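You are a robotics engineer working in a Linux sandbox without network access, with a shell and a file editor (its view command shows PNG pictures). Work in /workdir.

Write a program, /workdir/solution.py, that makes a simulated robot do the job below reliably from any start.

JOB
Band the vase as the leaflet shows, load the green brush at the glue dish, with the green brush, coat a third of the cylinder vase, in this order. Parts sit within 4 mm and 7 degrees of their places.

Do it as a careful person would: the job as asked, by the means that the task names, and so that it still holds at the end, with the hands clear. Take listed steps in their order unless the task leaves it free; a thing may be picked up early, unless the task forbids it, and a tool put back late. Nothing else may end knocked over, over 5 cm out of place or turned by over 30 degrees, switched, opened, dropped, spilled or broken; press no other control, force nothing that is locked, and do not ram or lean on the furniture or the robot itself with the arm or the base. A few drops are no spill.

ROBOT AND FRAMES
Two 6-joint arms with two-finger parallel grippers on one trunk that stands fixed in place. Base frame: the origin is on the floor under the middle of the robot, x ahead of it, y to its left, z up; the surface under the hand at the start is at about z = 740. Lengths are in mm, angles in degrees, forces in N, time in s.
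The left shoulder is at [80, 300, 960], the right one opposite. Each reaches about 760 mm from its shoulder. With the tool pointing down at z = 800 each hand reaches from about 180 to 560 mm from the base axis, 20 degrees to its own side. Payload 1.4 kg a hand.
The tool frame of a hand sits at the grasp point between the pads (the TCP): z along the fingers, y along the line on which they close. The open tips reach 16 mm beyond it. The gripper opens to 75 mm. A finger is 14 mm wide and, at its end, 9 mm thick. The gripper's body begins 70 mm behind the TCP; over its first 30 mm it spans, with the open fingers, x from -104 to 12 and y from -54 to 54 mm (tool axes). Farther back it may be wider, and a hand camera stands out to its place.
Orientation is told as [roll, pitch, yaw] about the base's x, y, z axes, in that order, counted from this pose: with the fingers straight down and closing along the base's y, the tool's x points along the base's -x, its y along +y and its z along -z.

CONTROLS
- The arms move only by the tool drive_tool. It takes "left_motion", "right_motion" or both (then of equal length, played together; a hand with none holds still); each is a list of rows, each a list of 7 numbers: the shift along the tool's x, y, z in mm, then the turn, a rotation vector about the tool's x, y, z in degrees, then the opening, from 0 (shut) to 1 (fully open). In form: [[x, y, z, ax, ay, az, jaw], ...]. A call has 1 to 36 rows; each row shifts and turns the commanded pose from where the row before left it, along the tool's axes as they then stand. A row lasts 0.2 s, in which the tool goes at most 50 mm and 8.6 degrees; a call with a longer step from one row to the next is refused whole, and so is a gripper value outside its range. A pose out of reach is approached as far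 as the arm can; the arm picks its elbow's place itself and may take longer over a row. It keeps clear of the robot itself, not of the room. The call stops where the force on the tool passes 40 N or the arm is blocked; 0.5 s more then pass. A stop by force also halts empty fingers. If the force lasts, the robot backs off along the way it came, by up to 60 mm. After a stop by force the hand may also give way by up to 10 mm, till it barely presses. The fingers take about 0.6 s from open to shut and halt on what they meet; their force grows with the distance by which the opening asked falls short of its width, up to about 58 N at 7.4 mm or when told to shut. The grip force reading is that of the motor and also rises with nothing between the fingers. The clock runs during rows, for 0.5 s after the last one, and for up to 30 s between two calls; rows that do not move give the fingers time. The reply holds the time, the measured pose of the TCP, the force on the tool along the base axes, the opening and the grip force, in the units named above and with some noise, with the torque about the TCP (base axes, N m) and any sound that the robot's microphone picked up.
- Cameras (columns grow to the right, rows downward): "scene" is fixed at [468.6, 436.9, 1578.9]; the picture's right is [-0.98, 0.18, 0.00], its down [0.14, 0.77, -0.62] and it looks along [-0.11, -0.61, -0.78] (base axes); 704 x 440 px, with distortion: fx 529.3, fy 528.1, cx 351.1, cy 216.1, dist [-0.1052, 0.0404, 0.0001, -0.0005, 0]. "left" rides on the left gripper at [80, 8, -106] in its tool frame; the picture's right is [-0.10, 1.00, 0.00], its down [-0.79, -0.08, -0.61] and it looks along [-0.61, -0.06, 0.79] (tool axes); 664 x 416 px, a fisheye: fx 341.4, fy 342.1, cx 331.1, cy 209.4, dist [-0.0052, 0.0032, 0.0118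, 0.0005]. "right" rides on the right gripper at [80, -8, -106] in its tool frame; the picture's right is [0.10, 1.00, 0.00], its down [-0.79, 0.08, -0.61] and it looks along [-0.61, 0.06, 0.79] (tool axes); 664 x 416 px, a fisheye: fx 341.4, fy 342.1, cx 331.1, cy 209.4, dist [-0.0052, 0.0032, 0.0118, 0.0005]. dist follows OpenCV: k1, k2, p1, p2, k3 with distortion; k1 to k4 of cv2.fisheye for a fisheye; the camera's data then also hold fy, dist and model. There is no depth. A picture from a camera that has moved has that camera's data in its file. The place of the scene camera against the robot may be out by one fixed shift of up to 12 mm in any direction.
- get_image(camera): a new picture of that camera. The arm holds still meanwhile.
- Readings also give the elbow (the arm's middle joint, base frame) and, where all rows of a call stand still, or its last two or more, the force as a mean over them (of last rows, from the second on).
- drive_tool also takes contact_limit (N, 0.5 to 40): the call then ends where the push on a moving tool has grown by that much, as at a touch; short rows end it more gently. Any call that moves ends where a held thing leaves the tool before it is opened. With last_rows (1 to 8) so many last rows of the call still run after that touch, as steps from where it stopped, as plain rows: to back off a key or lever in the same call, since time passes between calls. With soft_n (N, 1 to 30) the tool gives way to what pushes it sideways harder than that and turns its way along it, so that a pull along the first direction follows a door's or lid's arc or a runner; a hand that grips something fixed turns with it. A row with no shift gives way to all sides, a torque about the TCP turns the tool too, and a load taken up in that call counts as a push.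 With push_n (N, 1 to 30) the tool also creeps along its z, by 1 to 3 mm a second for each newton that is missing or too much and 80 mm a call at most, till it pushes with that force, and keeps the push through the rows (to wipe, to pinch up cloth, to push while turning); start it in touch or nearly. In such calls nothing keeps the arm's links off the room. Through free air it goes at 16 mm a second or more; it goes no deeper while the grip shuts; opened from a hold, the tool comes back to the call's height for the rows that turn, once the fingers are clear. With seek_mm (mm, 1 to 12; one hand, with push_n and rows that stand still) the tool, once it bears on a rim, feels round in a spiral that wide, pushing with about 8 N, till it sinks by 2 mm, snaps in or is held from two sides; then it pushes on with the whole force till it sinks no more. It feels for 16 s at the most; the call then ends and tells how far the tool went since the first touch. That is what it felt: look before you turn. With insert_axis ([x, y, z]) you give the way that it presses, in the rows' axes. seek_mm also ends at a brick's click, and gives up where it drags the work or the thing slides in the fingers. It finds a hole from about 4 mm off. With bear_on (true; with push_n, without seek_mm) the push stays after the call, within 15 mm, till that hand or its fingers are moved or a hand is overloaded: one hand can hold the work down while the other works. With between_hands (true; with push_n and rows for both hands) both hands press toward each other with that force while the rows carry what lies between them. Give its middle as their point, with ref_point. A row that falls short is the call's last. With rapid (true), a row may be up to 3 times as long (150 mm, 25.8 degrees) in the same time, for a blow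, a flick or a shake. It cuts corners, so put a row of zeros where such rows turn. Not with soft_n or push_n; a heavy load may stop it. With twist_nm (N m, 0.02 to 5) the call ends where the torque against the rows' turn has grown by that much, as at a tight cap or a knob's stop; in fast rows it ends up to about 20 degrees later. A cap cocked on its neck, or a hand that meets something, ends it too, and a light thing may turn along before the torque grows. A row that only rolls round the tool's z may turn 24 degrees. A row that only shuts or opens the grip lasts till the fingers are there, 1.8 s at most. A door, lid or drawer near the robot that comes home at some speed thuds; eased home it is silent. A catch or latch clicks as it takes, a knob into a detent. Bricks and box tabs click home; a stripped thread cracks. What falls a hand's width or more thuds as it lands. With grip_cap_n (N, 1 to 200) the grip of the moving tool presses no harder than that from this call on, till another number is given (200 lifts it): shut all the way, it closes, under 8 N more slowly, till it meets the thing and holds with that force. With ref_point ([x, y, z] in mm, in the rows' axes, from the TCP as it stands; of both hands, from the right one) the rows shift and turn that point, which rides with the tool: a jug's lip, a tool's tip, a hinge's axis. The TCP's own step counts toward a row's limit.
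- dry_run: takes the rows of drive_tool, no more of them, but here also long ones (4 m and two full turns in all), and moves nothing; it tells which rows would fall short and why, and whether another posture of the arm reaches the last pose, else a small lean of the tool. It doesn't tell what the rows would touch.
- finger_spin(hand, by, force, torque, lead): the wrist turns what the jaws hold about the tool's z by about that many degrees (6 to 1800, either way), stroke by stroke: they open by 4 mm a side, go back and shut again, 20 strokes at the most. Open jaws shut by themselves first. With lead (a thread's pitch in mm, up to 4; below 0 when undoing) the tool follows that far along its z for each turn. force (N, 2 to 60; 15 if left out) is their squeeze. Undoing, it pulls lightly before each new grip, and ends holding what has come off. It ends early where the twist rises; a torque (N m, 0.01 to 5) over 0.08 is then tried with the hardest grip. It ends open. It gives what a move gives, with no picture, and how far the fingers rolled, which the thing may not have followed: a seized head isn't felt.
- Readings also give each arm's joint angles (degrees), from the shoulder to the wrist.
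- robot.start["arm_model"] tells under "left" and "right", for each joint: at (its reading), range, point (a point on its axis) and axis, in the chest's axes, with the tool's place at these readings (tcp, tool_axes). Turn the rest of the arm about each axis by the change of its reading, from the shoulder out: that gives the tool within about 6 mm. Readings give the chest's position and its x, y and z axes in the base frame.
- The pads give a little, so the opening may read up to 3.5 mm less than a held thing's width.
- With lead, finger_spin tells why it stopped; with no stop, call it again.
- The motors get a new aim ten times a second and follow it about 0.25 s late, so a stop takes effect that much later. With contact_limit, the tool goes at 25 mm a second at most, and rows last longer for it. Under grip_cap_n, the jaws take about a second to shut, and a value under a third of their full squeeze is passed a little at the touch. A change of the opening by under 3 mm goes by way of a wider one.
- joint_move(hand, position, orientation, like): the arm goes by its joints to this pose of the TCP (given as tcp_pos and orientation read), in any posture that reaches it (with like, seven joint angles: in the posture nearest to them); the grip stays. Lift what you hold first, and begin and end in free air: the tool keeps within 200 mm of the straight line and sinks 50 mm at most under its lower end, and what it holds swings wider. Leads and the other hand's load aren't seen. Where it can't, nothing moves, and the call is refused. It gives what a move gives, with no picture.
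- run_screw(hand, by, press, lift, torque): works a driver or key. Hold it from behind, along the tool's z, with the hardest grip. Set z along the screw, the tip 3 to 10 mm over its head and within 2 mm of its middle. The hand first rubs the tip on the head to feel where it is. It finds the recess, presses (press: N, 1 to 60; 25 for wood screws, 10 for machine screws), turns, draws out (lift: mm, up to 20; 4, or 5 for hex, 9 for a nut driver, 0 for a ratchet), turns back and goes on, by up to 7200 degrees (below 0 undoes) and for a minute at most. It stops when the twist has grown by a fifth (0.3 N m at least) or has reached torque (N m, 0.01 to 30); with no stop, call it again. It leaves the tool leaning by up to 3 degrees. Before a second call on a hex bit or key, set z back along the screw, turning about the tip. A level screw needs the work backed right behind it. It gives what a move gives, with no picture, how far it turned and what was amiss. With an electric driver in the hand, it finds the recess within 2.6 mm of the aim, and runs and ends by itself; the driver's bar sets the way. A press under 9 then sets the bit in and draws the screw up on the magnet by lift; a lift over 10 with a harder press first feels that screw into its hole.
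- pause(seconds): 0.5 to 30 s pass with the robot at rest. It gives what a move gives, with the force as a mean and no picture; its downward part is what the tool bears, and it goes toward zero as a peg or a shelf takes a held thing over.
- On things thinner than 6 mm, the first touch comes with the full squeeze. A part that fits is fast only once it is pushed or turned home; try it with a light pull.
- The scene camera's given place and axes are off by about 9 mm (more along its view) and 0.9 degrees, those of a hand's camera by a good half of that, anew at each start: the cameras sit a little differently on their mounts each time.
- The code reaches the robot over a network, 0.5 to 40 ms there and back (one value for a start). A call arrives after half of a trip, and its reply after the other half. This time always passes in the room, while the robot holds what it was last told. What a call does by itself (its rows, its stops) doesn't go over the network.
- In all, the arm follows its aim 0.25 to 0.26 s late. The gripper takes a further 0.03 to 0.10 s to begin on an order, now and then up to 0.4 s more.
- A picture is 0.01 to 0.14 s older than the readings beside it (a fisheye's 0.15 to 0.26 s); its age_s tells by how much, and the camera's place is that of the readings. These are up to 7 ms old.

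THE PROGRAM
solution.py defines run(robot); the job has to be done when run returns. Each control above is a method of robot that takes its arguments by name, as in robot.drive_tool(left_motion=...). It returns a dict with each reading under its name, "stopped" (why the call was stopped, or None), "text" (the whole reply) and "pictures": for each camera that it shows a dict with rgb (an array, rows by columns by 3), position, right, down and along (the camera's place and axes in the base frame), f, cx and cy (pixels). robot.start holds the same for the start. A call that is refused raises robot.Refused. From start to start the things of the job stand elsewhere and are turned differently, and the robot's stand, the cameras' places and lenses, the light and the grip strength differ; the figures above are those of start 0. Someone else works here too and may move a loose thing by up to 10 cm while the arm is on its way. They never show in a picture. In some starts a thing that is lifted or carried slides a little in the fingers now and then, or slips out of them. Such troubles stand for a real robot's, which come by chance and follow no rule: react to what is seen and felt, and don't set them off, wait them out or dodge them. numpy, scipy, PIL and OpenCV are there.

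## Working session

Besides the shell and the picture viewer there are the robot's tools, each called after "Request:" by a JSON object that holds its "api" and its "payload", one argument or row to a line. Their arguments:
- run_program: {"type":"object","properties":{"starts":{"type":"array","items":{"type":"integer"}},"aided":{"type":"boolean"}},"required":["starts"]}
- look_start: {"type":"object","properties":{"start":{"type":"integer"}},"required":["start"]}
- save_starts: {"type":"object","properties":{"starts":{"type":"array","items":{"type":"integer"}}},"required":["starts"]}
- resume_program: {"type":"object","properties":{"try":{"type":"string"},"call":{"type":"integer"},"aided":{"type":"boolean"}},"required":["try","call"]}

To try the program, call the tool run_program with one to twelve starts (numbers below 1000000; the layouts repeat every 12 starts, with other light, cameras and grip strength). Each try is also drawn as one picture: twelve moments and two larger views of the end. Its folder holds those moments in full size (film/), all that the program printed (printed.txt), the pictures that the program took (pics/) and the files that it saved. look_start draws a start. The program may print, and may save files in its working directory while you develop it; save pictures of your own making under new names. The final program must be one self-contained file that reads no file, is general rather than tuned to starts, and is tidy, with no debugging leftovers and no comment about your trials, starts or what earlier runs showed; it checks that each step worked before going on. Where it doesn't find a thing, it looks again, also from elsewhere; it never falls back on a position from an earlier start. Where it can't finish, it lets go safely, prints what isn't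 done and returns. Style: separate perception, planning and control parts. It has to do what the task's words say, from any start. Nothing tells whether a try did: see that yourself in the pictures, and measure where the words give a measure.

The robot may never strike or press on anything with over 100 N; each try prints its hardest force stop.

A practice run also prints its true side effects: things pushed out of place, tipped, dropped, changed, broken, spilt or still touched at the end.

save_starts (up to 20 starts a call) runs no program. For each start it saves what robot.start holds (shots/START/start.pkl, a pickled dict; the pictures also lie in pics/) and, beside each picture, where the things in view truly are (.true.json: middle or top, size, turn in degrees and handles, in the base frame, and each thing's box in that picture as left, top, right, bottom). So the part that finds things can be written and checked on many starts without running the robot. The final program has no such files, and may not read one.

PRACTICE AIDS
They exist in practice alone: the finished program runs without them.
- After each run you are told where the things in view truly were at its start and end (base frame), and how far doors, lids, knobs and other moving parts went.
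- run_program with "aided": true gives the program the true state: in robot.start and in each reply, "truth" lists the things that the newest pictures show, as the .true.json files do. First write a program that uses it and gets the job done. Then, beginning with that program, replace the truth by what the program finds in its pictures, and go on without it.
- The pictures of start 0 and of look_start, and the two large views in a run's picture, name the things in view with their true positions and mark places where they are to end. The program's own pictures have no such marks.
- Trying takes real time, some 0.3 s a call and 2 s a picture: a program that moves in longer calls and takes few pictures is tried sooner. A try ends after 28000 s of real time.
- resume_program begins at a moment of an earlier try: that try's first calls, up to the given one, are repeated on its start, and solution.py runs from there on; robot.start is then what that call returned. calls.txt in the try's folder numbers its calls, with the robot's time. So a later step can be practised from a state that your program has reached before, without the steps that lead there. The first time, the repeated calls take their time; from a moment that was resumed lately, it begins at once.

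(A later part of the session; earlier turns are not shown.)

```bash
cd /workdir && cat src/30_view.py src/35_shapes.py
```

```text
# ======================================================================================
# Perception: pictures and outlines
# ======================================================================================

OPPONENT = np.array([[0.33, 0.45, 0.22], [-0.9, 0.0, 0.9], [-0.5, 1.0, -0.5]], np.float32)
ANY, BRIGHTER, BLUER, GREENER = np.zeros(3), X, Y, Z
PIXEL_SPREAD = 1.0


class View:
    """One picture, with its camera's lens and pose and the gradients that outlines are matched to."""

    def __init__(self, picture):
        left, _, right = np.linalg.svd(np.column_stack([picture["right"], picture["down"], picture["along"]]))
        self.given = pose(left @ right, picture["position"])
        self.pose, self.posture = self.given, None
        self.focal = np.array([picture["f"], picture.get("fy", picture["f"])])
        self.centre = np.array([picture["cx"], picture["cy"]])
        self.lens = np.r_[picture.get("dist", []), np.zeros(5)]
        self.fisheye = picture.get("model") == "fisheye"
        rgb = np.asarray(picture["rgb"], np.float32)
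        self.height, self.width = rgb.shape[:2]
        brightness = rgb.min(axis=2)
        low, high = np.percentile(brightness, [86, 98])
        bright = rgb[(brightness >= low) & (brightness <= high)]
        unclipped = bright[bright.max(axis=1) < 252]
        white = np.maximum(np.median(unclipped if len(unclipped) > 500 else bright, axis=0), 20)
        self.rgb = cv2.GaussianBlur(rgb / white, (0, 0), 0.5)
        self.colour = self.rgb @ OPPONENT.T
        self.colour[..., 1:] = cv2.GaussianBlur(self.colour[..., 1:], (0, 0), 0.9)
        gain = 1 / (8 * np.sqrt(np.maximum(cv2.blur(self.colour[..., 0], (7, 7)), 0.15)))[..., None]
        self.dx = cv2.Sobel(self.colour, cv2.CV_32F, 1, 0) * gain
        self.dy = cv2.Sobel(self.colour, cv2.CV_32F, 0, 1) * gain
        self.free = np.zeros((self.height, self.width), np.uint8)
        self.free[2:-2, 2:-2] = 1
        self.open_to = np.full((self.height, self.width), 9999, np.float32)

    @property
    def eye(self):
        return self.pose[:3, 3]

    def project(self, points):
        """Pixels of points in the base frame; points out of the lens's field go far outside."""
        p = local(self.pose, points)
        across = np.hypot(p[..., 0], p[..., 1]) + 1e-9
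        angle = np.arctan2(across, p[..., 2])
        k = self.lens
        if self.fisheye:
            a = np.minimum(angle, 1.35) ** 2
            plane = p[..., :2] * (angle * (1 + a * (k[0] + a * (k[1] + a * (k[2] + a * k[3])))) / across)[..., None]
        else:
            plane = p[..., :2] * (np.tan(np.minimum(angle, 1.1)) / across)[..., None]
            x, y = plane[..., 0], plane[..., 1]
            r = x * x + y * y
            skew = np.stack([2 * k[2] * x * y + k[3] * (r + 2 * x * x), k[2] * (r + 2 * y * y) + 2 * k[3] * x * y], -1)
            r = np.minimum(r, 1.0)
            plane = plane * (1 + r * (k[0] + r * (k[1] + r * k[4])))[..., None] + skew
        return plane * self.focal + self.centre

    def rays(self, pixels):
        """Unit directions, in the base frame, in which these pixels look."""
        plane = (np.asarray(pixels, float) - self.centre) / self.focal
        bent = np.linalg.norm(plane, axis=-1) + 1e-9
        true, k = bent, self.lens
        for _ in range(8):
            a = true * true
            true = bent / (1 + a * (k[0] + a * (k[1] + (a * (k[2] + a * k[3]) if self.fisheye else a * k[4]))))
        angle = true if self.fisheye else np.arctan(true)
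        ray = np.concatenate([plane * (np.sin(angle) / bent)[..., None], np.cos(angle)[..., None]], -1)
        return ray @ self.pose[:3, :3].T

    def on_level(self, pixels, z):
        rays = self.rays(pixels)
        return self.eye + rays * ((z - self.eye[2]) / np.minimum(rays[..., 2], -1e-3))[..., None]

    def sample(self, image, pixels, smooth=True):
        """Values of an image of this view at pixels of any shape; zero outside of it."""
        flat = np.asarray(pixels, np.float32).reshape(-1, 2)
        count = len(flat)
        grid = np.zeros((count // 1024 + 1, 1024, 2), np.float32)
        grid.reshape(-1, 2)[:count] = flat
        values = cv2.remap(image, grid, None, cv2.INTER_LINEAR if smooth else cv2.INTER_NEAREST)
        return values.reshape(grid.size // 2, -1)[:count].reshape(np.shape(pixels)[:-1] + image.shape[2:])

    def sees(self, points, pixels=None):
        pixels = self.project(points) if pixels is None else pixels
        offsets = points - self.eye
        return self.sample(self.open_to * self.free, pixels, smooth=False) ** 2 > dot(offsets, offsets)

    def hide(self, points, margin=2):
        """Mark what a convex body covers as not to be looked at."""
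        pixels = np.clip(self.project(points), -2000, 2000)
        hull = cv2.convexHull(np.round(pixels).astype(np.int32))
        cv2.fillConvexPoly(self.free, hull, 0)
        cv2.polylines(self.free, [hull], True, 0, 2 * margin + 1)

    def hide_behind_balls(self, balls):
        """Mark what lies behind some balls (x, y, z, radius) as not in sight."""
        seen = local(self.pose, balls[:, :3])
        distances = np.linalg.norm(seen, axis=1)
        radii = 1.15 * self.focal[0] * balls[:, 3] / (distances if self.fisheye else seen[:, 2]) + 1
        pixels = self.project(balls[:, :3])
        for k in np.argsort(-distances):
            if seen[k, 2] > balls[k, 3]:
                cv2.circle(self.open_to, np.round(pixels[k]).astype(int).tolist(), round(radii[k]), float(distances[k]), -1)

    def hide_behind_boxes(self, boxes):
        """Mark what lies behind some boxes as not in sight."""
        rays = self.rays(np.mgrid[1.5:self.width:4, 1.5:self.height:4].T)
        for box in boxes:
            origin, ways = local(box.frame, self.eye), rays @ box.frame[:3, :3] + 1e-9
            walls = np.array([-box.half - origin, box.half - origin])[:, None, None] / ways
            entering, leaving = walls.min(0).max(-1), walls.max(0).min(-1)
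            distances = np.where((entering > 0) & (entering < leaving), entering, 9999).astype(np.float32)
            self.open_to = np.minimum(self.open_to, cv2.resize(distances, self.free.shape[::-1], interpolation=cv2.INTER_NEAREST))

    def edge_strength(self, pixels, normals, change):
        """How much of an edge lies across the normals: of the given change of colour, or of any if that is zero."""
        dx, dy = self.sample(self.dx, pixels), self.sample(self.dy, pixels)
        nx, ny = normals[..., :1].astype(np.float32), normals[..., 1:].astype(np.float32)
        across, along = dx * nx + dy * ny, dy * nx - dx * ny
        any_change = np.sqrt(dot(across, across)) - 0.7 * np.sqrt(dot(along, along))
        this_change = dot(across, change) - 0.7 * np.abs(dot(along, change))
        strength = np.where(change.any(axis=-1), this_change, any_change)
        return np.maximum(strength, 0) * self.sample(self.free, pixels, smooth=False)


@dataclass
class Outline:
    """Points on a thing's visible edges, in its own frame.

    `change` is how the colour changes toward the side that `outward` points to, and `contrast` is
    the edge strength from which an edge counts as half sure."""
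    points: np.ndarray
    tangents: np.ndarray
    outward: np.ndarray
    change: np.ndarray
    contrast: np.ndarray

    @staticmethod
    def of(points, tangents, outward, change=ANY, contrast=0.015, keep=True):
        count = len(points)
        parts = [np.broadcast_to(v, (count, 3)) for v in (points, tangents, outward, change)]
        parts.append(np.broadcast_to(contrast, count))
        return Outline(*(part[np.broadcast_to(keep, count)] for part in parts))

    @staticmethod
    def line(a, b, count, outward, **style):
        share = (np.arange(count)[:, None] + 0.5) / count
        a, b = np.asarray(a, float), np.asarray(b, float)
        return Outline.of(a + (b - a) * share, unit(b - a), outward, **style)

    @staticmethod
    def join(outlines):
        return Outline(*(np.concatenate(parts) for parts in zip(*(vars(o).values() for o in outlines))))

    def only(self, keep):
        return Outline(*(part[keep] for part in vars(self).values()))

    def at(self, frame):
        rotation = frame[:3, :3].T
        return replace(self, points=carry(frame, self.points), tangents=self.tangents @ rotation, outward=self.outward @ rotation)

    def in_view(self, view, frame):
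        """The points' places, their pixels, and the picture's outward normals there."""
        points = carry(frame, self.points)
        pixels = view.project(points)
        along = unit(view.project(points + 0.5 * self.tangents @ frame[:3, :3].T) - pixels)
        normals = np.stack([along[:, 1], -along[:, 0]], axis=1)
        beyond = view.project(points + 0.5 * self.outward @ frame[:3, :3].T) - pixels
        return points, pixels, normals * np.where((beyond * normals).sum(1) < 0, -1, 1)[:, None]


@dataclass
class Match:
    """A pose fitted to pictures: `support` is the share of the seen outline that met an edge."""
    pose: np.ndarray
    support: float = 0.0
    seen: int = 0
    information: np.ndarray = field(default_factory=lambda: np.zeros((6, 6)))

    def covariance_at(self, point, prior):
        """How uncertain the fit leaves a point of the thing."""
        about = transport(self.pose[:3, 3], point)[:3]
        return about @ np.linalg.solve(np.eye(6) + prior @ self.information / PIXEL_SPREAD ** 2, prior) @ about.T


def edges_near(view, outline, frame, covariance, peaks=5):
    """For each outline point: its pixel shift per step of the frame, and the edges along its normal."""
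    points, pixels, normals = outline.in_view(view, frame)
    slope = np.stack([((view.project(points + 0.2 * axis) - pixels) * normals).sum(1) for axis in (X, Y, Z)], 1) / 0.2
    jacobian = np.c_[slope, np.cross(points - frame[:3, 3], slope) * RAD]
    visible = view.sees(points, pixels)
    jacobian, pixels, normals, outline = jacobian[visible], pixels[visible], normals[visible], outline.only(visible)
    if not visible.any():
        return jacobian, np.zeros((0, peaks)), np.zeros((0, peaks))
    reach = np.clip(2.5 * np.sqrt(np.einsum("ni,ij,nj->n", jacobian, covariance, jacobian)) + 2, 3, 60)
    offsets = np.arange(-math.ceil(reach.max()), math.ceil(reach.max()) + 0.5)
    probes = pixels[:, None] + offsets[:, None] * normals[:, None]
    tangents = normals[:, None, ::-1] * [1, -1]
    profile = sum(view.edge_strength(probes + side * tangents, normals[:, None], outline.change[:, None])
                  for side in (-1, 0, 1)) / 3
    before, here, after = profile[:, :-2], profile[:, 1:-1], profile[:, 2:]
    places = offsets[1:-1] + 0.5 * (before - after) / np.minimum(before - 2 * here + after, -1e-9)
    crest = (here >= before) & (here > after) & (np.abs(offsets[1:-1]) <= reach[:, None])
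    sureness = crest * here ** 2 / (here ** 2 + outline.contrast[:, None] ** 2)
    best = np.argsort(-sureness, axis=1)[:, :peaks]
    sureness = np.take_along_axis(sureness, best, 1)
    return jacobian, np.where(sureness > 0, np.take_along_axis(places, best, 1), 0), sureness


def best_step(jacobian, places, sureness, mean, covariance, tries):
    """The step, near `mean`, that lays most outline points on edges. Also gives each point's weight."""
    precision = np.linalg.inv(covariance)
    draws = np.random.default_rng(0).standard_normal((tries, 6)) @ np.linalg.cholesky(covariance).T
    steps = np.vstack([np.zeros(6), mean, mean + draws])
    spread = float(np.sqrt(np.einsum("ni,ij,nj->n", jacobian, covariance, jacobian).mean()))
    widths = np.geomspace(max(spread / 3, 1.0) if tries else 1.0, 0.6, 7)
    for width, kept in zip(widths, (60, 30, 15, 8, 4, 2, 1)):
        for _ in range(2):
            gaps = places - (steps @ jacobian.T)[..., None]
            votes = sureness * np.exp(-0.5 * np.minimum((gaps / width) ** 2, 40))
            pick = votes.argmax(2)[..., None]
            weights = np.take_along_axis(votes, pick, 2)[..., 0]
            cost = 0.5 * np.einsum("ki,ij,kj->k", steps - mean, precision, steps - mean)
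            order = np.argsort(cost - weights.sum(1))[:kept]
            weights, aims = weights[order], places[np.arange(len(places)), pick[order, :, 0]]
            normal = np.einsum("kn,ni,nj->kij", weights / width ** 2, jacobian, jacobian, optimize=True) + precision
            right = (weights * aims / width ** 2) @ jacobian + precision @ mean
            steps = np.linalg.solve(normal, right[..., None])[..., 0]
    return steps[0], weights[0]


def align(views, shape, guess, spread, tries=300):
    """Fit a shape's pose to the edges in some views.

    shape(eye) gives the Outline as seen from a point in the shape's frame. spread is the guess's
    uncertainty: six standard deviations or their covariance."""
    covariance = np.diag(np.square(spread)) if np.ndim(spread) == 1 else spread
    covariance = covariance + 1e-6 * np.eye(6)
    match = Match(guess)
    for scale, draws in ((1.0, tries), (0.1, tries // 3), (0.0, 0)):
        frame = match.pose
        found = [edges_near(v, shape(local(frame, v.eye)), frame, covariance * scale) for v in views]
        jacobian, places, sureness = (np.concatenate(part) for part in zip(*found))
        if len(jacobian) < 8:
            return Match(guess)
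        step, weights = best_step(jacobian, places, sureness, difference(guess, frame), covariance, draws)
        match = Match(nudged(frame, step), float(weights.mean()), len(weights), (jacobian.T * weights) @ jacobian)
    return match



def spread_about(pivot, spread, frame):
    """Covariance of a frame that shifts and turns with these standard deviations in a pivot's frame."""
    about = transport(pivot[:3, 3], frame[:3, 3]) @ np.kron(np.eye(2), pivot[:3, :3])
    return about @ np.diag(np.square(spread)) @ about.T



# ======================================================================================
# Perception: what the things look like
# ======================================================================================

TABLE_Z = 740.0
BOARD_Z, BOARD_HALF, BOARD_RIM = 748.0, np.array([200.0, 110.0]), 2.2


def finger_shape(hand, opening):
    """The fingers' outline as the hand's camera sees it, in the tool frame."""
    outer = np.array([(7.5, 2.1, 13.4), (7.5, 6.8, -12.7), (7.5, 22.5, -50.5)])
    inner = np.array([(0.1, 0, 15.4), (-4.1, 0, 15.2), (-16.4, 0, 1.6), (-43.1, 0, -39.0)])
    tip = np.array([(7.5, 0.3, 13.7), (7.5, 1.7, 13.7)])
    style = dict(change=BRIGHTER, contrast=0.04)
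    lines = []
    for side in (-1, 1):
        for corners, counts, outward in ((outer, (12, 24), side * Y), (inner, (4, 12, 10), -side * Y), (tip, (3,), Z)):
            corners = (corners + opening / 2 * Y) * [1, side, 1]
            lines += [Outline.line(a, b, count, outward, **style) for a, b, count in zip(corners, corners[1:], counts)]
    side = SIDE[hand]
    lines.append(Outline.line((7.5, side * (opening / 2 - 15), -63.9), (7.5, side * (opening / 2 - 30), -63.9), 8, Z, **style))
    lines.append(Outline.line((0.6, -side, -70.55), (0.6, -13 * side, -70.55), 8, Z, **style))
    outline = Outline.join(lines)
    return lambda eye: outline


def rectangle_sides(half):
    corners = np.c_[np.multiply(half, [[1, 1], [-1, 1], [-1, -1], [1, -1]]), np.zeros(4)]
    return [(a, b, np.cross(unit(b - a), Z)) for a, b in zip(corners, np.roll(corners, -1, axis=0))]


def board_shape(eye):
    """The board's far edges against the table and the near edges of its felt; the frame is on its top."""
    lines = []
    for a, b, outward in rectangle_sides(BOARD_HALF):
        count = int(length(b - a) / 6)
        if (eye - a) @ outward > -0.1 * eye[2]:
            inset = BOARD_RIM * outward
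            lines.append(Outline.line(a - inset, b - inset, count, outward, change=-BLUER, contrast=0.015))
        else:
            lines.append(Outline.line(a, b, count, outward, change=unit(BRIGHTER - BLUER), contrast=0.04))
    return Outline.join(lines)


NEAR, FAR, ROUND = (0, 80), (80, 180), (0, 180)


def circle(eye, radius, z, count, arc=ROUND, **style):
    """A circle about z, or the part of it that lies between two angles from the eye's side."""
    turns = (np.arange(count) + 0.5) / count * 360 - 180
    angles = (heading(eye) + turns[(abs(turns) >= arc[0]) & (abs(turns) <= arc[1])]) * RAD
    outward = np.c_[np.cos(angles), np.sin(angles), np.zeros(len(angles))]
    return Outline.of(radius * outward + z * Z, np.cross(Z, outward), outward, **style)


def flanks(eye, radius, bottom, top, count, **style):
    """The two lines along which the eye grazes a cylinder about z."""
    spread = math.degrees(math.acos(min(radius / max(math.hypot(eye[0], eye[1]), 1e-6), 1)))
    sides = [direction(heading(eye) + sign * spread) for sign in (-1, 1)]
    return Outline.join(Outline.line(radius * side + bottom * Z, radius * side + top * Z, count, side, keep=spread > 45, **style)
                        for side in sides)


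def elevation_of(eye, z):
    return math.degrees(math.atan2(eye[2] - z, math.hypot(eye[0], eye[1])))


def band_shape(height, rim, bore):
    def shape(eye):
        above = elevation_of(eye, height)
        return Outline.join([
            flanks(eye, 29.5, 2, height - 2, 4 if above > 25 else 8, contrast=0.025),
            circle(eye, 29.5, 0, 36, NEAR, contrast=0.02, keep=above < 68),
            circle(eye, rim, height, 44, NEAR, change=-BRIGHTER, contrast=0.03, keep=above > 8),
            circle(eye, rim, height, 44, FAR, contrast=0.03, keep=above > 8),
            circle(eye, bore, height, 44, change=BRIGHTER, contrast=0.03, keep=above > 14)])
    return shape


def vase_shape(eye):
    above = elevation_of(eye, 145)
    return Outline.join([
        flanks(eye, 25.1, 3, 142, 24, change=unit(BRIGHTER + BLUER), contrast=0.02),
        circle(eye, 24.6, 0, 40, NEAR if elevation_of(eye, 0) > 0 else FAR, contrast=0.015),
        circle(eye, 25.2, 145, 40, FAR if above > 0 else NEAR, contrast=0.015),
        circle(eye, 24.8, 145, 40, NEAR, change=-BRIGHTER, contrast=0.012, keep=above > 8)])


def pedestal_shape(eye):
    above = elevation_of(eye, 64)
    return Outline.join([
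        circle(eye, 51.6, 0, 64, NEAR, contrast=0.015),
        circle(eye, 51.5, 5.9, 64, (80, 125), contrast=0.015),
        flanks(eye, 31.0, 50, 62, 4, contrast=0.015),
        circle(eye, 30.1, 47.7, 30, NEAR, change=BRIGHTER, contrast=0.012),
        circle(eye, 31.2, 64, 44, FAR, contrast=0.015, keep=above > 5),
        circle(eye, 31.2, 64, 44, NEAR, change=-BRIGHTER, contrast=0.012, keep=above > 12),
        circle(eye, 25.1, 64, 44, FAR, change=BRIGHTER, contrast=0.015, keep=above > 18),
        circle(eye, 26.1, 50.6, 44, (115, 180), change=-BRIGHTER, contrast=0.015, keep=above > 25)])


HANDLE = np.array([(-104, 2.1, 2.1), (-70, 3.5, 3.5), (-30, 4.8, 4.8), (10, 5.5, 5.5), (39, 4.7, 4.7)])
FERRULE = np.array([(44, 4.7, 4.7), (79, 9.5, 2.2)])
BRISTLES = np.array([(79, 9.5, 2.2), (93, 10.9, 2.2), (104, 9.9, 0.8)])
BRUSH_TIP, BRUSH_HALF_WIDTH = 106.0, 10.0


def brush_shape(eye, loaded=False):
    """The brush, with x toward its bristles and z across their flat face; glue takes their colour away."""
    across = unit(np.cross(X, eye))
    green, gold = dict(change=-GREENER, contrast=0.012), dict(change=BLUER, contrast=0.025)
    hair = dict(contrast=0.02) if loaded else gold
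    collar = 42 * X + 4.4 * np.cross(across, X)
    lines = [Outline.line(-106.4 * X - across, -106.4 * X + across, 2, -X, **green),
             Outline.line(collar - 2.5 * across, collar + 2.5 * across, 4, X, change=-BLUER, contrast=0.025),
             Outline.line((104.5, -7, 0), (104.5, 7, 0), 5, X, keep=abs(across[1]) > 0.4, **hair)]
    for stations, counts, style in ((HANDLE, (7, 8, 8, 6), green), (FERRULE, (8,), gold), (BRISTLES, (4, 4), hair)):
        half = stations * [0, 1, 1]
        for outward in (across, -across):
            corners = stations * X + half * unit(half * outward)
            lines += [Outline.line(a, b, count, outward, **style) for a, b, count in zip(corners, corners[1:], counts)]
    return Outline.join(lines)


GLUE_HALF, GLUE_CORNER, GLUE_LEVEL = np.array([28.7, 57.7]), 18.4, 9.6
DISH_HALF, DISH_HEIGHT = np.array([32.0, 64.0]), 26.0


def dish_shape(eye):
    """The edge of the glue, which is bluer than the glass around it."""
    style = dict(change=-unit(BLUER + 0.25 * BRIGHTER), contrast=0.012)
    lines = []
    for a, b, outward in rectangle_sides(GLUE_HALF - GLUE_CORNER):
        corner = np.array([direction(heading(outward) + angle) for angle in (12, 34, 56, 78)])
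        out = GLUE_CORNER * outward + GLUE_LEVEL * Z
        lines += [Outline.line(a + out, b + out, round(length(b - a) / 4), outward, **style),
                  Outline.of(b + GLUE_CORNER * corner + GLUE_LEVEL * Z, np.cross(Z, corner), corner, **style)]
    return Outline.join(lines)


LEAFLET_HALF_WIDTH, LEAFLET_LENGTH = 210.0, 297.0
LEAFLET_SHEET = pose(turn(61 * X), (0, 0, 6))


def leaflet_shape(eye):
    """The sheet's edges, its ruled lines and its one large round figure; the frame is under its lower edge."""
    w, h = LEAFLET_HALF_WIDTH, LEAFLET_LENGTH
    lines = [Outline.line((-w, 0, 0), (w, 0, 0), 40, -Y, change=-BRIGHTER, contrast=0.03),
             Outline.line((-w, h, 0), (w, h, 0), 20, Y, change=-BRIGHTER, contrast=0.03),
             Outline.line((-200, 140, 0), (200, 140, 0), 30, Y, contrast=0.015),
             *(Outline.line((x, 8, 0), (x, 265, 0), 20, X, contrast=0.015) for x in (-w, -68, 68, w))]
    figure = circle(X, 51.5, 0, 30, change=BRIGHTER, contrast=0.03)
    return Outline.join([*lines, figure.at(pose(position=(135, 65, 0)))]).at(LEAFLET_SHEET)


@dataclass(eq=False)
class Kind:
    """What is known of a thing beforehand. A round thing's frame is at the middle of its foot, with z up its axis."""
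    name: str
    shape: Callable
    solids: list
    radius: float = 0.0
    height: float = 0.0
    balls: np.ndarray = None
    weight: float = 0.0
    grip_width: float = 0.0

    def middle(self, frame):
        return carry(frame, self.height / 2 * Z)


def ball_ring(radius, z, size, count):
    return np.array([(*(radius * direction(angle) + z * Z), size) for angle in np.arange(count) * 360 / count])


PEDESTAL = Kind("pedestal", pedestal_shape, [drum(52, 0, 11), drum(32, 0, 18), drum(20, 0, 48), drum(31.5, 47, 64)], 52, 64,
                np.vstack([ball_ring(46, 6, 6, 14), ball_ring(22, 55, 9, 8)]), 4.3, 62.0)
VASE = Kind("vase", vase_shape, [drum(25, 0, 145)], 25, 145,
            np.vstack([ball_row((0, 0, 25, 25), (0, 0, 120, 25), 5), ball_ring(18, 7, 7, 8), ball_ring(18, 138, 7, 8)]), 2.0, 49.4)
WIDE_BAND = Kind("wide band", band_shape(20, 29.5, 26.5), [drum(29, 0, 20)], 29, 20, ball_ring(20, 10, 10, 8), 0.3, 55.8)
LIPPED_BAND = Kind("lipped band", band_shape(16, 28.6, 21.5), [drum(29, 0, 16)], 29, 16, ball_ring(21, 8, 8, 8), 0.3, 55.8)
BRUSH = Kind("brush", brush_shape, [block((-106, -5, -5), (60, 5, 5)), block((60, -10, -4), (106, 10, 4))],
             balls=np.vstack([ball_row((-102, 0, 0, 4), (55, 0, 0, 6), 12), ball_row((70, 0, 0, 8), (98, 0, 0, 9), 3)]), weight=0.15)
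DISH = Kind("glue dish", dish_shape, [block((*-DISH_HALF, 0), (*DISH_HALF, DISH_HEIGHT))])
LEAFLET = Kind("leaflet", leaflet_shape, [block((-212, -8, -50), (212, 299, 1)).at(LEAFLET_SHEET), block((-212, 60, 0), (212, 192, 100)),
                                          block((-212, 120, 0), (212, 192, 220))])
BOARD_SOLIDS = [block((*-BOARD_HALF, -8), (*BOARD_HALF, 0)), block((-82, -100, 0), (-68, -60, 24)), block((18, -100, 0), (32, -60, 24))]
KINDS = (LEAFLET, PEDESTAL, VASE, WIDE_BAND, LIPPED_BAND, BRUSH, DISH)
SCREENS = {PEDESTAL: drum(31, 48, 63), WIDE_BAND: drum(30, 0, 20), LIPPED_BAND: drum(30, 0, 16)}


@dataclass
class Seat:
    """Where a part belongs on its base: the heights there at which its foot enters and comes to rest."""
    base: Kind
    mouth: float
    rest: float


SEATS = {VASE: Seat(PEDESTAL, 64, 50), WIDE_BAND: Seat(VASE, 145, 14), LIPPED_BAND: Seat(VASE, 145, 132)}


def shape_among(kinds, places, **looks):
    """The outline of some things as one shape, in the first one's frame, less what the others hide of it."""
    to_first = inverse(places[kinds[0]])

    def shape(eye):
        outlines = []
        for kind in kinds:
            frame = to_first @ places[kind]
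            outline = kind.shape(local(frame, eye), **looks).at(frame)
            sights = outline.points[:, None] + unit(eye - outline.points)[:, None] * np.arange(3, 100, 4)[:, None]
            for other in SCREENS.keys() & places.keys() - {kind}:
                clear = SCREENS[other].at(to_first @ places[other]).distance(sights).min(axis=1) > 0
                outline, sights = outline.only(clear), sights[clear]
            outlines.append(outline)
        return Outline.join(outlines)
    return shape
```

```bash
cd /workdir && cat src/36_search.py src/40_calibration.py src/45_scene.py
```

```text
# ======================================================================================
# Perception: searching for things
# ======================================================================================

AREA_LOW, AREA_HIGH = np.array([100.0, -560.0]), np.array([900.0, 560.0])


def level_grid(low, high, spacing, z):
    """Points on a level, by rows of y and columns of x."""
    xs, ys = np.meshgrid(np.arange(low[0], high[0], spacing), np.arange(low[1], high[1], spacing))
    return np.stack([xs, ys, np.full(xs.shape, z)], axis=-1)


def find_board(views):
    """The board's pose, with its y away from the robot, and the share of it that shows as felt."""
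    spacing = 4.0
    grid = level_grid(AREA_LOW, AREA_HIGH, spacing, BOARD_Z)
    evidence = np.zeros(grid.shape[:2], np.float32)
    for view in views:
        pixels = view.project(grid)
        light, blue, green = np.moveaxis(view.sample(view.colour, pixels), -1, 0)
        felt = (blue > 0.16 * light) & (light > 0.22) & (np.abs(green) < 0.1 * light)
        evidence += (felt - 0.6 * (light > 0.7) * ~felt) * view.sample(view.free, pixels, smooth=False)
    offsets = level_grid((-232, -232), (233, 233), spacing, 0)
    best, board = -np.inf, None
    for yaw in np.arange(-180, 0, 1.5):
        inside = np.clip((BOARD_HALF - np.abs(local(flat_pose(0, 0, 0, yaw), offsets)[..., :2])).min(-1) / spacing, 0, 1)
        scores = cv2.filter2D(np.clip(evidence, -1, 1), -1, (inside / inside.sum()).astype(np.float32), borderType=cv2.BORDER_CONSTANT)
        if scores.max() > best:
            best, board = scores.max(), flat_pose(*grid.reshape(-1, 3)[scores.argmax()], yaw)
    return board, float(best)


USUAL_EYE = np.array([220.0, 0.0, 300.0])
CHANCE_SUPPORT = 0.2


def frames_of(rotations, positions):
    frames = np.zeros(np.shape(positions)[:-1] + (4, 4)) + np.eye(4)
    frames[..., :3, :3], frames[..., :3, 3] = rotations, positions
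    return frames


def turns(vectors):
    return Rotation.from_rotvec(vectors, degrees=True).as_matrix()


def beyond_board(board, places):
    """How far places lie outside the board, and which way."""
    on_board = local(board, places)[..., :2]
    beyond = (on_board - np.clip(on_board, -BOARD_HALF, BOARD_HALF)) @ board[:3, :2].T
    return np.linalg.norm(beyond, axis=-1), unit(beyond)


def on_ground(board, places):
    return np.c_[places[:, :2], np.where(beyond_board(board, places)[0] > 0, TABLE_Z, BOARD_Z)]


def standing(board, places, radius):
    """Poses of a round thing that stands at these places: on the board, on the table, or aslant on the board's edge."""
    gap, outward = beyond_board(board, places)
    slope = np.arcsin((BOARD_Z - TABLE_Z) / (radius + gap)) * ((gap > 0) & (gap < radius))
    height = np.where(gap > 0, TABLE_Z + radius * np.sin(slope), BOARD_Z)
    return frames_of(turns(np.cross(Z, outward) * slope[:, None] / RAD), np.c_[places[:, :2], height])


def lying(places, yaws):
    """Level poses at all these places with all these headings."""
    return frames_of(turns(np.outer(yaws, Z)), np.repeat(places[:, None], len(yaws), axis=1)).reshape(-1, 4, 4)


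def toppled(board, leaflet):
    """Poses of the vase lying flat or leaning on the leaflet."""
    ground = on_ground(board, level_grid(AREA_LOW, AREA_HIGH, 10.0, TABLE_Z).reshape(-1, 3))
    poses = [lying(ground, np.arange(0, 360, 15)) @ pose(turn(90 * Y), (-VASE.height / 2, 0, VASE.radius))]
    if leaflet is not None:
        bases = lying(ground[np.abs(local(leaflet, ground)[:, 1] + 50) < 75], heading(leaflet[:3, 1]) + np.arange(-60, 61, 12))
        for tilt in range(20, 76, 7):
            leaning = bases @ pose(turn(tilt * Y), VASE.radius * math.sin(tilt * RAD) * Z)
            rim = local(leaflet @ LEAFLET_SHEET, (leaning @ (0, 0, VASE.height, 1))[:, :3])
            poses.append(leaning[(np.abs(rim[:, 2] - 18) < 16) & (np.abs(rim[:, 0]) < LEAFLET_HALF_WIDTH + 20)])
    return np.concatenate(poses)


def most_coloured(views, places, colour, count):
    """The places that show most of a colour, in the views that see them."""
    total, seen = np.zeros(len(places)), np.zeros(len(places))
    for view in views:
        pixels = view.project(places)
        visible = view.sees(places, pixels)
        total += visible * colour(*view.sample(view.colour, pixels).T)
        seen += visible
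    return places[np.argsort(-total / (seen + 0.7))[:count]]


def rough_scores(views, kind, frames, count, reach):
    """For many poses of a thing, how much better than chance some of its outline points find an edge within reach."""
    outline = kind.shape(USUAL_EYE)
    outline = outline.only(np.linspace(0, len(outline.points) - 1, min(count, len(outline.points))).astype(int))
    scores = np.zeros(len(frames))
    for view, first in itertools.product(views, range(0, len(frames), 4000)):
        batch = frames[first:first + 4000]
        rotations, origins = batch[:, :3, :3], batch[:, :3, 3]
        if kind.radius:
            axes = rotations[:, :, 2]
            across = unit(np.cross(axes, view.eye - origins))
            rotations = np.stack([np.cross(across, axes), across, axes], axis=-1)
        points, tangents, outward = (part @ np.swapaxes(rotations, 1, 2) for part in (outline.points, outline.tangents, outline.outward))
        points = points + origins[:, None]
        pixels = view.project(points)
        visible = view.sees(points, pixels)
        along = unit(view.project((points + tangents)[visible]) - pixels[visible])
        facing = np.sign(dot(np.cross(tangents[visible], points[visible] - view.eye), outward[visible]))
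        normals = along[:, ::-1] * [1, -1] * facing[:, None]
        which = np.nonzero(visible)
        strength = np.max([view.edge_strength(pixels[visible] + offset * normals, normals, outline.change[which[1]].astype(np.float32))
                           for offset in np.arange(-reach, reach + 1, 2)], axis=0)
        sureness = strength ** 2 / (strength ** 2 + outline.contrast[which[1]] ** 2)
        scores[first:first + 4000] += np.bincount(which[0], sureness - CHANCE_SUPPORT, len(batch))
    return scores


def merit(match):
    return (match.support - CHANCE_SUPPORT) * math.sqrt(match.seen)


def search(views, kind, frames, spread, count=4):
    """Matches of a thing near the few of these poses that the pictures bear out best, the best first."""
    frames = frames[np.argsort(-rough_scores(views, kind, frames, 16, 2))[:300]]
    steps = np.random.default_rng(0).normal(0, np.multiply(spread, 0.6), (6, len(frames), 6)).reshape(-1, 6)
    frames = np.tile(frames, (6, 1, 1))
    frames = frames_of(turns(steps[:, 3:]) @ frames[:, :3, :3], frames[:, :3, 3] + steps[:, :3])
    frames = frames[np.argsort(-rough_scores(views, kind, frames, 64, 1))]
    matches = []
    while len(frames) and len(matches) < count:
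        matches.append(align(views, kind.shape, frames[0], spread, 150))
        long_axis = 2 if kind.radius else 0
        alike = (np.linalg.norm(frames[:, :3, 3] - frames[0, :3, 3], axis=1) < 14) & (frames[:, :3, long_axis] @ frames[0, :3, long_axis] > 0.9)
        frames = frames[~alike]
    return sorted(matches, key=merit, reverse=True)


def likely_poses(views, kind, board, leaflet):
    """Poses in which a thing may rest, and how far its true pose may be from the nearest of them."""
    places = level_grid(AREA_LOW, AREA_HIGH, 5.0, TABLE_Z).reshape(-1, 3)
    if leaflet is not None:
        places = places[np.any(np.abs(local(leaflet, places)[:, :2] - (0, 95)) > (LEAFLET_HALF_WIDTH, 95), axis=1)]
    if kind is LEAFLET:
        places = carry(board, level_grid((-160, 105), (160, 235), 6.0, TABLE_Z - BOARD_Z).reshape(-1, 3))
        return lying(places, heading(board[:3, 0]) + np.arange(-15, 16, 2)), (4, 4, 1, 0.3, 0.3, 1.2)
    if kind is DISH:
        places = on_ground(board, places) + GLUE_LEVEL * Z
        places = most_coloured(views, places, lambda light, blue, green: light * (abs(blue - 0.085 * light) < 0.045 * light), 900)
        return lying(places - GLUE_LEVEL * Z, np.arange(0, 180, 7.5)), (3, 3, 1, 0.3, 0.3, 4)
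    if kind is BRUSH:
        places = np.vstack([places + (dx, dx, z) for dx in (0, 2.5) for z in (6, 14, 22, 31)])
        places = most_coloured(views, places, lambda light, blue, green: np.minimum(green, 0.06), 400)
        return lying(places, np.arange(0, 360, 4)), (4, 4, 4, 3, 3, 2.5)
    slant = 200 / (kind.radius + kind.height)
    return standing(board, places, kind.radius), (3, 3, 2, slant, slant, 0)



# ======================================================================================
# Perception: where the hands and cameras truly are
# ======================================================================================

BACKLASH = np.array([0.135, 0.04, 0.0, 0.07, 0.095, 0.2])
JOINT_FLEX = np.array([0.0, 0.0, -0.05, 0.5, 0.9, 0.0])
ARM_SPREAD = np.array([1.0, 1.0, 1.0, 2.0, 2.0, 2.8,        # the joints' zeros
                       0.0, 0.1, 0.15, 0.3, 0.3, 0.0,       # their flex, per N m
                       1.0, 1.0, 1.0, 0.35, 0.35, 0.35,     # the camera on its mount
                       5.0, 4.0, 3.0, 0.4, 0.6, 0.1]) + 1e-3  # the arm on the trunk
SCENE_SPREAD = np.array([9.0, 9.0, 10.0, 0.6, 0.6, 0.6])
POSTURE_SPREAD = np.array([0.6, 0.6, 0.6, 0.12, 0.12, 0.12])


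@dataclass
class Posture:
    """An arm as its motors read, and on which side of its backlash (-1 to 1) each joint rests."""
    hand: str
    joints: np.ndarray
    side: np.ndarray = field(default_factory=lambda: np.zeros(6))
    opening: float = FULL_OPENING


class Calibration:
    """A Kalman filter over the arms' hidden errors, the scene camera's, and the board's place."""
    PART = {"left": slice(0, 24), "right": slice(24, 48), "scene": slice(48, 54), "board": slice(54, 57)}

    def __init__(self):
        self.state = np.zeros(57)
        self.covariance = np.diag(np.r_[ARM_SPREAD, ARM_SPREAD, SCENE_SPREAD, 10, 10, 2.5] ** 2)
        self.mount = {hand: nominal_mount(hand) for hand in HANDS}
        self.mount_support = dict.fromkeys(HANDS, 0.0)

    @property
    def board(self):
        x, y, yaw = self.state[self.PART["board"]]
        return flat_pose(x, y, BOARD_Z, yaw)

    def frames(self, hand, joints, side=0.0):
        """The true frames of an arm's links and tool, for one posture or an array of them."""
        zeros, flex, mount, trunk = self.state[self.PART[hand]].reshape(4, 6)
        torques = gravity_torques(link_frames(hand, joints))
        frames = link_frames(hand, joints + zeros + (JOINT_FLEX + flex) * torques - BACKLASH * side)
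        foot = pose(position=(60, 300 * SIDE[hand], 960))
        frames[..., 6, :, :] = frames[..., 6, :, :] @ nudged(self.mount[hand], mount) @ inverse(self.mount[hand])
        return nudged(foot, trunk) @ inverse(foot) @ frames

    def tool(self, posture):
        return self.frames(posture.hand, posture.joints, posture.side)[6]

    def joints_for(self, hand, tool, side=np.zeros(6), slack=0.0):
        """The motor angles that truly put the tool at a pose, or None."""
        read = tool
        for _ in range(3):
            joints = solve_joints(hand, read, slack + 8)
            if joints is None:
                return None
            read = tool_pose(hand, joints) @ inverse(self.tool(Posture(hand, joints, side))) @ tool
        return solve_joints(hand, read, slack)

    def camera(self, view, posture):
        """A camera's expected pose, and its step per unit of each number of the state."""
        slopes = np.zeros((6, len(self.state)))
        if posture is None:
            slopes[:, self.PART["scene"]] = np.eye(6)
            return nudged(view.given, self.state[self.PART["scene"]]), slopes
        camera = self.tool(posture) @ self.mount[posture.hand]
        frames = link_frames(posture.hand, posture.joints)
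        joints = joint_jacobian(frames, camera[:3, 3])
        slopes[:, self.PART[posture.hand]] = np.c_[joints, joints * gravity_torques(frames), np.kron(np.eye(2), frames[-1][:3, :3]),
                                                   transport(frames[0][:3, 3], camera[:3, 3])]
        return camera, slopes

    def find_mount(self, view, posture):
        """Learn where the camera sits on the hand from how it sees the fingers."""
        view.pose = nominal_mount(posture.hand)
        covariance = spread_about(pose(position=view.eye), (4.5, 3.5, 5.0, 0.3, 0.05, 0.3), pose())
        match = align([view], finger_shape(posture.hand, posture.opening), pose(), covariance, 900)
        if match.support > self.mount_support[posture.hand]:
            self.mount[posture.hand] = inverse(match.pose) @ view.pose
            self.mount_support[posture.hand] = match.support

    def learn(self, view, posture, least_support=0.5):
        """Match the board in a view, update the state from it and set the view's true pose."""
        view.pose, slopes = self.camera(view, posture)
        board = self.board
        about = transport(view.eye, board[:3, 3])
        seeming = -about @ slopes
        seeming[[0, 1, 5], np.arange(54, 57)] = 1
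        own = np.diag(POSTURE_SPREAD ** 2) * (posture is not None)
        expected = seeming @ self.covariance @ seeming.T + about @ own @ about.T
        loose = np.trace(expected[:3, :3]) > 40
        match = align([view], board_shape, board, expected * 1.5, 1500 if loose else 100)
        if match.support < least_support or match.seen < (70 if loose else 30):
            return False
        step = difference(match.pose, board)
        gain = np.linalg.solve(np.eye(6) + match.information @ expected / PIXEL_SPREAD ** 2, match.information / PIXEL_SPREAD ** 2)
        pull = np.linalg.solve(expected * 1.5 + 1e-6 * np.eye(6), step)
        pull = pull + gain @ (step - expected @ pull)
        if pull @ expected @ pull > 40:
            return False
        self.state = self.state + self.covariance @ seeming.T @ pull
        self.covariance = self.covariance - self.covariance @ seeming.T @ gain @ seeming @ self.covariance
        view.pose = nudged(self.camera(view, posture)[0], -own @ about.T @ pull)
        return True

    def expect_board(self, board):
        self.state[self.PART["board"]] = *board[:2, 3], heading(board[:3, 0])
        self.covariance[self.PART["board"]] = self.covariance[:, self.PART["board"]] = 0
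        self.covariance[self.PART["board"], self.PART["board"]] = np.diag(np.square([30.0, 30.0, 3.0]))

    def fix_board(self):
        """From now on take the board's place as known, so that all else is measured against it."""
        part = self.PART["board"]
        across = self.covariance[:, part]
        self.covariance = self.covariance - across @ np.linalg.solve(across[part] + 1e-3 * np.eye(3), across.T)

    def revise(self, view, posture):
        """Set an earlier view's pose anew from all that has been learnt since."""
        state, covariance = self.state, self.covariance
        self.learn(view, posture)
        self.state, self.covariance = state, covariance


# ======================================================================================
# Perception: where the things are
# ======================================================================================

SURE_MERIT, SURE_SUPPORT, LEAST_SUPPORT = 4.3, 0.42, 0.33
LEVEL_SPREAD = np.array([3.0, 3.0, 0.8, 0.4, 0.4, 1.0])
ASLANT_SPREAD = np.array([3.0, 3.0, 2.0, 2.0, 2.0, 1.0])
GRIP_SPREAD = np.array([2.5, 1.0, 2.5, 1.5, 4.0, 1.5])


def align_thing(views, kind, places, spread, rolls=(0,), **looks):
    """The best match of a thing near its believed place; for the brush, of several turns about its length."""
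    guesses = [places[kind] @ pose(turn(roll * X)) for roll in rolls]
    matches = [align(views, shape_among([kind], {**places, kind: guess}, **looks), guess, spread, 200) for guess in guesses]
    return max(matches, key=lambda match: match.support)


class Scene:
    """The believed poses of the things that are at rest and not lost."""

    def __init__(self):
        self.calibration = Calibration()
        self.places = {}

    def ground(self):
        return [TABLE, BOARD_SOLIDS[0].at(self.calibration.board)]

    def solids(self, without=()):
        rests = [solid.at(self.calibration.board) for solid in BOARD_SOLIDS[1:]]
        return rests + [solid.at(place) for kind, place in self.places.items() if kind not in without for solid in kind.solids]

    def unexplored(self, missing):
        """Solids that cover all places where the missing things may stand."""
        solids = [block((-420, -200, 0), (320, 200, max(kind.height, DISH_HEIGHT) + 5)) for kind in missing]
        if LEAFLET in missing:
            solids.append(block((-330, -20, -200), (330, 320, 0)).at(pose(position=(0, 135, -8)) @ LEAFLET_SHEET))
        return [replace(solid.at(self.calibration.board), opaque=False) for solid in solids]

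    def is_level(self, place):
        ground = on_ground(self.calibration.board, place[None, :3, 3])[0]
        return tilt_of(place) < 3.5 and abs(place[2, 3] - ground[2]) < 3

    def levelled(self, place):
        ground = on_ground(self.calibration.board, place[None, :3, 3])[0]
        return flat_pose(*ground, heading(place[:3, 0]))

    def find(self, views, kinds):
        """Search the pictures for some things, and note those that are found beyond doubt."""
        board, found = self.calibration.board, []
        for kind in sorted(kinds, key=KINDS.index):
            leaflet = self.places.get(LEAFLET)
            matches = search(views, kind, *likely_poses(views, kind, board, leaflet))
            if kind is VASE and merit(matches[0]) < 1.4 * SURE_MERIT:
                matches += search(views, kind, toppled(board, leaflet), np.full(6, 4.0))
            if kind is BRUSH:
                matches = [align_thing(views, kind, {kind: matches[0].pose}, ASLANT_SPREAD, range(-75, 91, 15))]
            sure = [match for match in matches if merit(match) > SURE_MERIT and match.support > SURE_SUPPORT]
            if kind is LEAFLET and sure:
                self.places[kind] = self.levelled(sure[0].pose)
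            found += [(kind, match) for match in sure]
        for kind, match in sorted(found, key=lambda entry: -entry[1].support):
            taken = [other.middle(place) for other, place in self.places.items() if other.radius]
            if kind not in self.places and all(length(kind.middle(match.pose) - middle) > 20 for middle in taken if kind.radius):
                self.places[kind] = match.pose
                self.confirm(views, kind)

    def tower(self):
        """The pedestal and the parts that are believed to sit on it."""
        seated = [PEDESTAL] if PEDESTAL in self.places else []
        for kind, seat in SEATS.items():
            if seat.base in seated and kind in self.places:
                on_base = inverse(self.places[seat.base]) @ self.places[kind]
                if length(on_base[:3, 3] - seat.rest * Z) < 3.5 and tilt_of(on_base) < 5:
                    seated.append(kind)
        return seated

    def confirm(self, views, kind):
        """Look for a thing at its believed place and correct that. A thing that is not there counts as lost."""
        group = self.tower() if kind in self.tower() else [kind]
        before = self.places[group[0]]
        level = kind is not BRUSH and self.is_level(before)
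        guess = self.levelled(before) if level else before
        match = align(views, shape_among(group, self.places), guess, LEVEL_SPREAD if level else ASLANT_SPREAD)
        there = match.support > LEAST_SUPPORT and match.seen > 20
        for member in group:
            place = match.pose @ inverse(before) @ self.places.pop(member)
            if there:
                self.places[member] = place
        return there

    def check_seat(self, views, kind):
        """See how a part that has been let go sits on its base. A part that is not there counts as lost."""
        seat, tower = SEATS[kind], self.tower()
        seated = self.places[seat.base] @ pose(position=seat.rest * Z)
        places = {**self.places, kind: seated}
        anchored = []
        for view in views:
            match = align([view], shape_among(tower, places), places[PEDESTAL], (3, 3, 2, 0.6, 0.6, 0.5))
            anchored.append(copy.copy(view))
            anchored[-1].pose = places[PEDESTAL] @ inverse(match.pose) @ view.pose
        heights = np.r_[seat.rest, np.arange(seat.rest + 7, seat.mouth + 4, 7)]
        guesses = [self.places[seat.base] @ pose(position=height * Z) for height in heights]
        matches = [align_thing(anchored, kind, {**places, kind: guess}, (1.5, 1.5, 2, 2, 2, 0)) for guess in guesses]
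        best = max(matches, key=lambda match: match.support + 0.05 * (match is matches[0]))
        self.places.pop(kind, None)
        if best.support > LEAST_SUPPORT:
            self.places[kind] = best.pose
        return kind in self.tower()

    def in_hand(self, views, kind, tool, guess, **options):
        """A held thing's pose in the tool frame, or None where the pictures do not show it there."""
        places = {**self.places, kind: tool @ guess}
        matches = []
        for wider in (1, 3):
            matches.append(align_thing(views, kind, places, spread_about(tool, GRIP_SPREAD * (wider, 1, wider, 1, wider, 1), places[kind]), **options))
            if matches[-1].support > 0.55:
                break
        best = max(matches, key=lambda match: match.support)
        return inverse(tool) @ best.pose if best.support > LEAST_SUPPORT and best.seen > 20 else None


class Approach:
    """Follows a held part and the mouth that it is to enter. Each camera compares the two for itself,
    so that the cameras' own places do not matter."""

    def __init__(self, scene, kind, in_hand):
        self.scene, self.kind, self.seat = scene, kind, SEATS[kind]
        self.seen = {hand: (in_hand, scene.places[self.seat.base]) for hand in HANDS}

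    def measure(self, views, tool, doubt):
        """From the part's foot to the mouth, and the turn that makes their axes parallel; or None."""
        base, offsets, weights, leans, lean_weights = self.seat.base, [], [], [], []
        for hand, view in views.items():
            in_hand, base_pose = self.seen[hand]
            shift = base_pose @ inverse(self.scene.places[base])
            places = {kind: shift @ self.scene.places[kind] for kind in self.scene.tower()} | {self.kind: tool @ in_hand}
            mouth = pose(position=carry(base_pose, self.seat.mouth * Z))
            priors = {self.kind: np.diag(np.square([doubt, doubt, doubt, 1.5, 1.5, 0])),
                      base: spread_about(mouth, (doubt, doubt, doubt, 0.4, 0.4, 0), base_pose)}
            part, target = (align_thing([view], kind, places, prior) for kind, prior in priors.items())
            if min(part.support, target.support) < LEAST_SUPPORT or min(part.seen, target.seen) < 15:
                continue
            self.seen[hand] = inverse(tool) @ part.pose, target.pose
            foot, mouth = part.pose[:3, 3], carry(target.pose, self.seat.mouth * Z)
            along = (mouth - view.eye) / 140
            covariance = (part.covariance_at(foot, priors[self.kind] * 4) + target.covariance_at(mouth, priors[base] * 4)
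                          + (0.04 * np.eye(3) + 0.5 * np.outer(along, along)) * (along @ along))
            offsets.append(mouth - foot)
            weights.append(np.linalg.inv(covariance))
            leans.append(turn_between(part.pose[:3, 2], target.pose[:3, 2]))
            lean_weights.append(np.outer(unit(along), unit(along)) + 0.25 * np.eye(3))
        return (weighted_mean(offsets, weights), weighted_mean(leans, lean_weights)) if offsets else None


def weighted_mean(vectors, weights):
    return np.linalg.solve(np.sum(weights, axis=0), np.einsum("kij,kj->i", weights, vectors))
```

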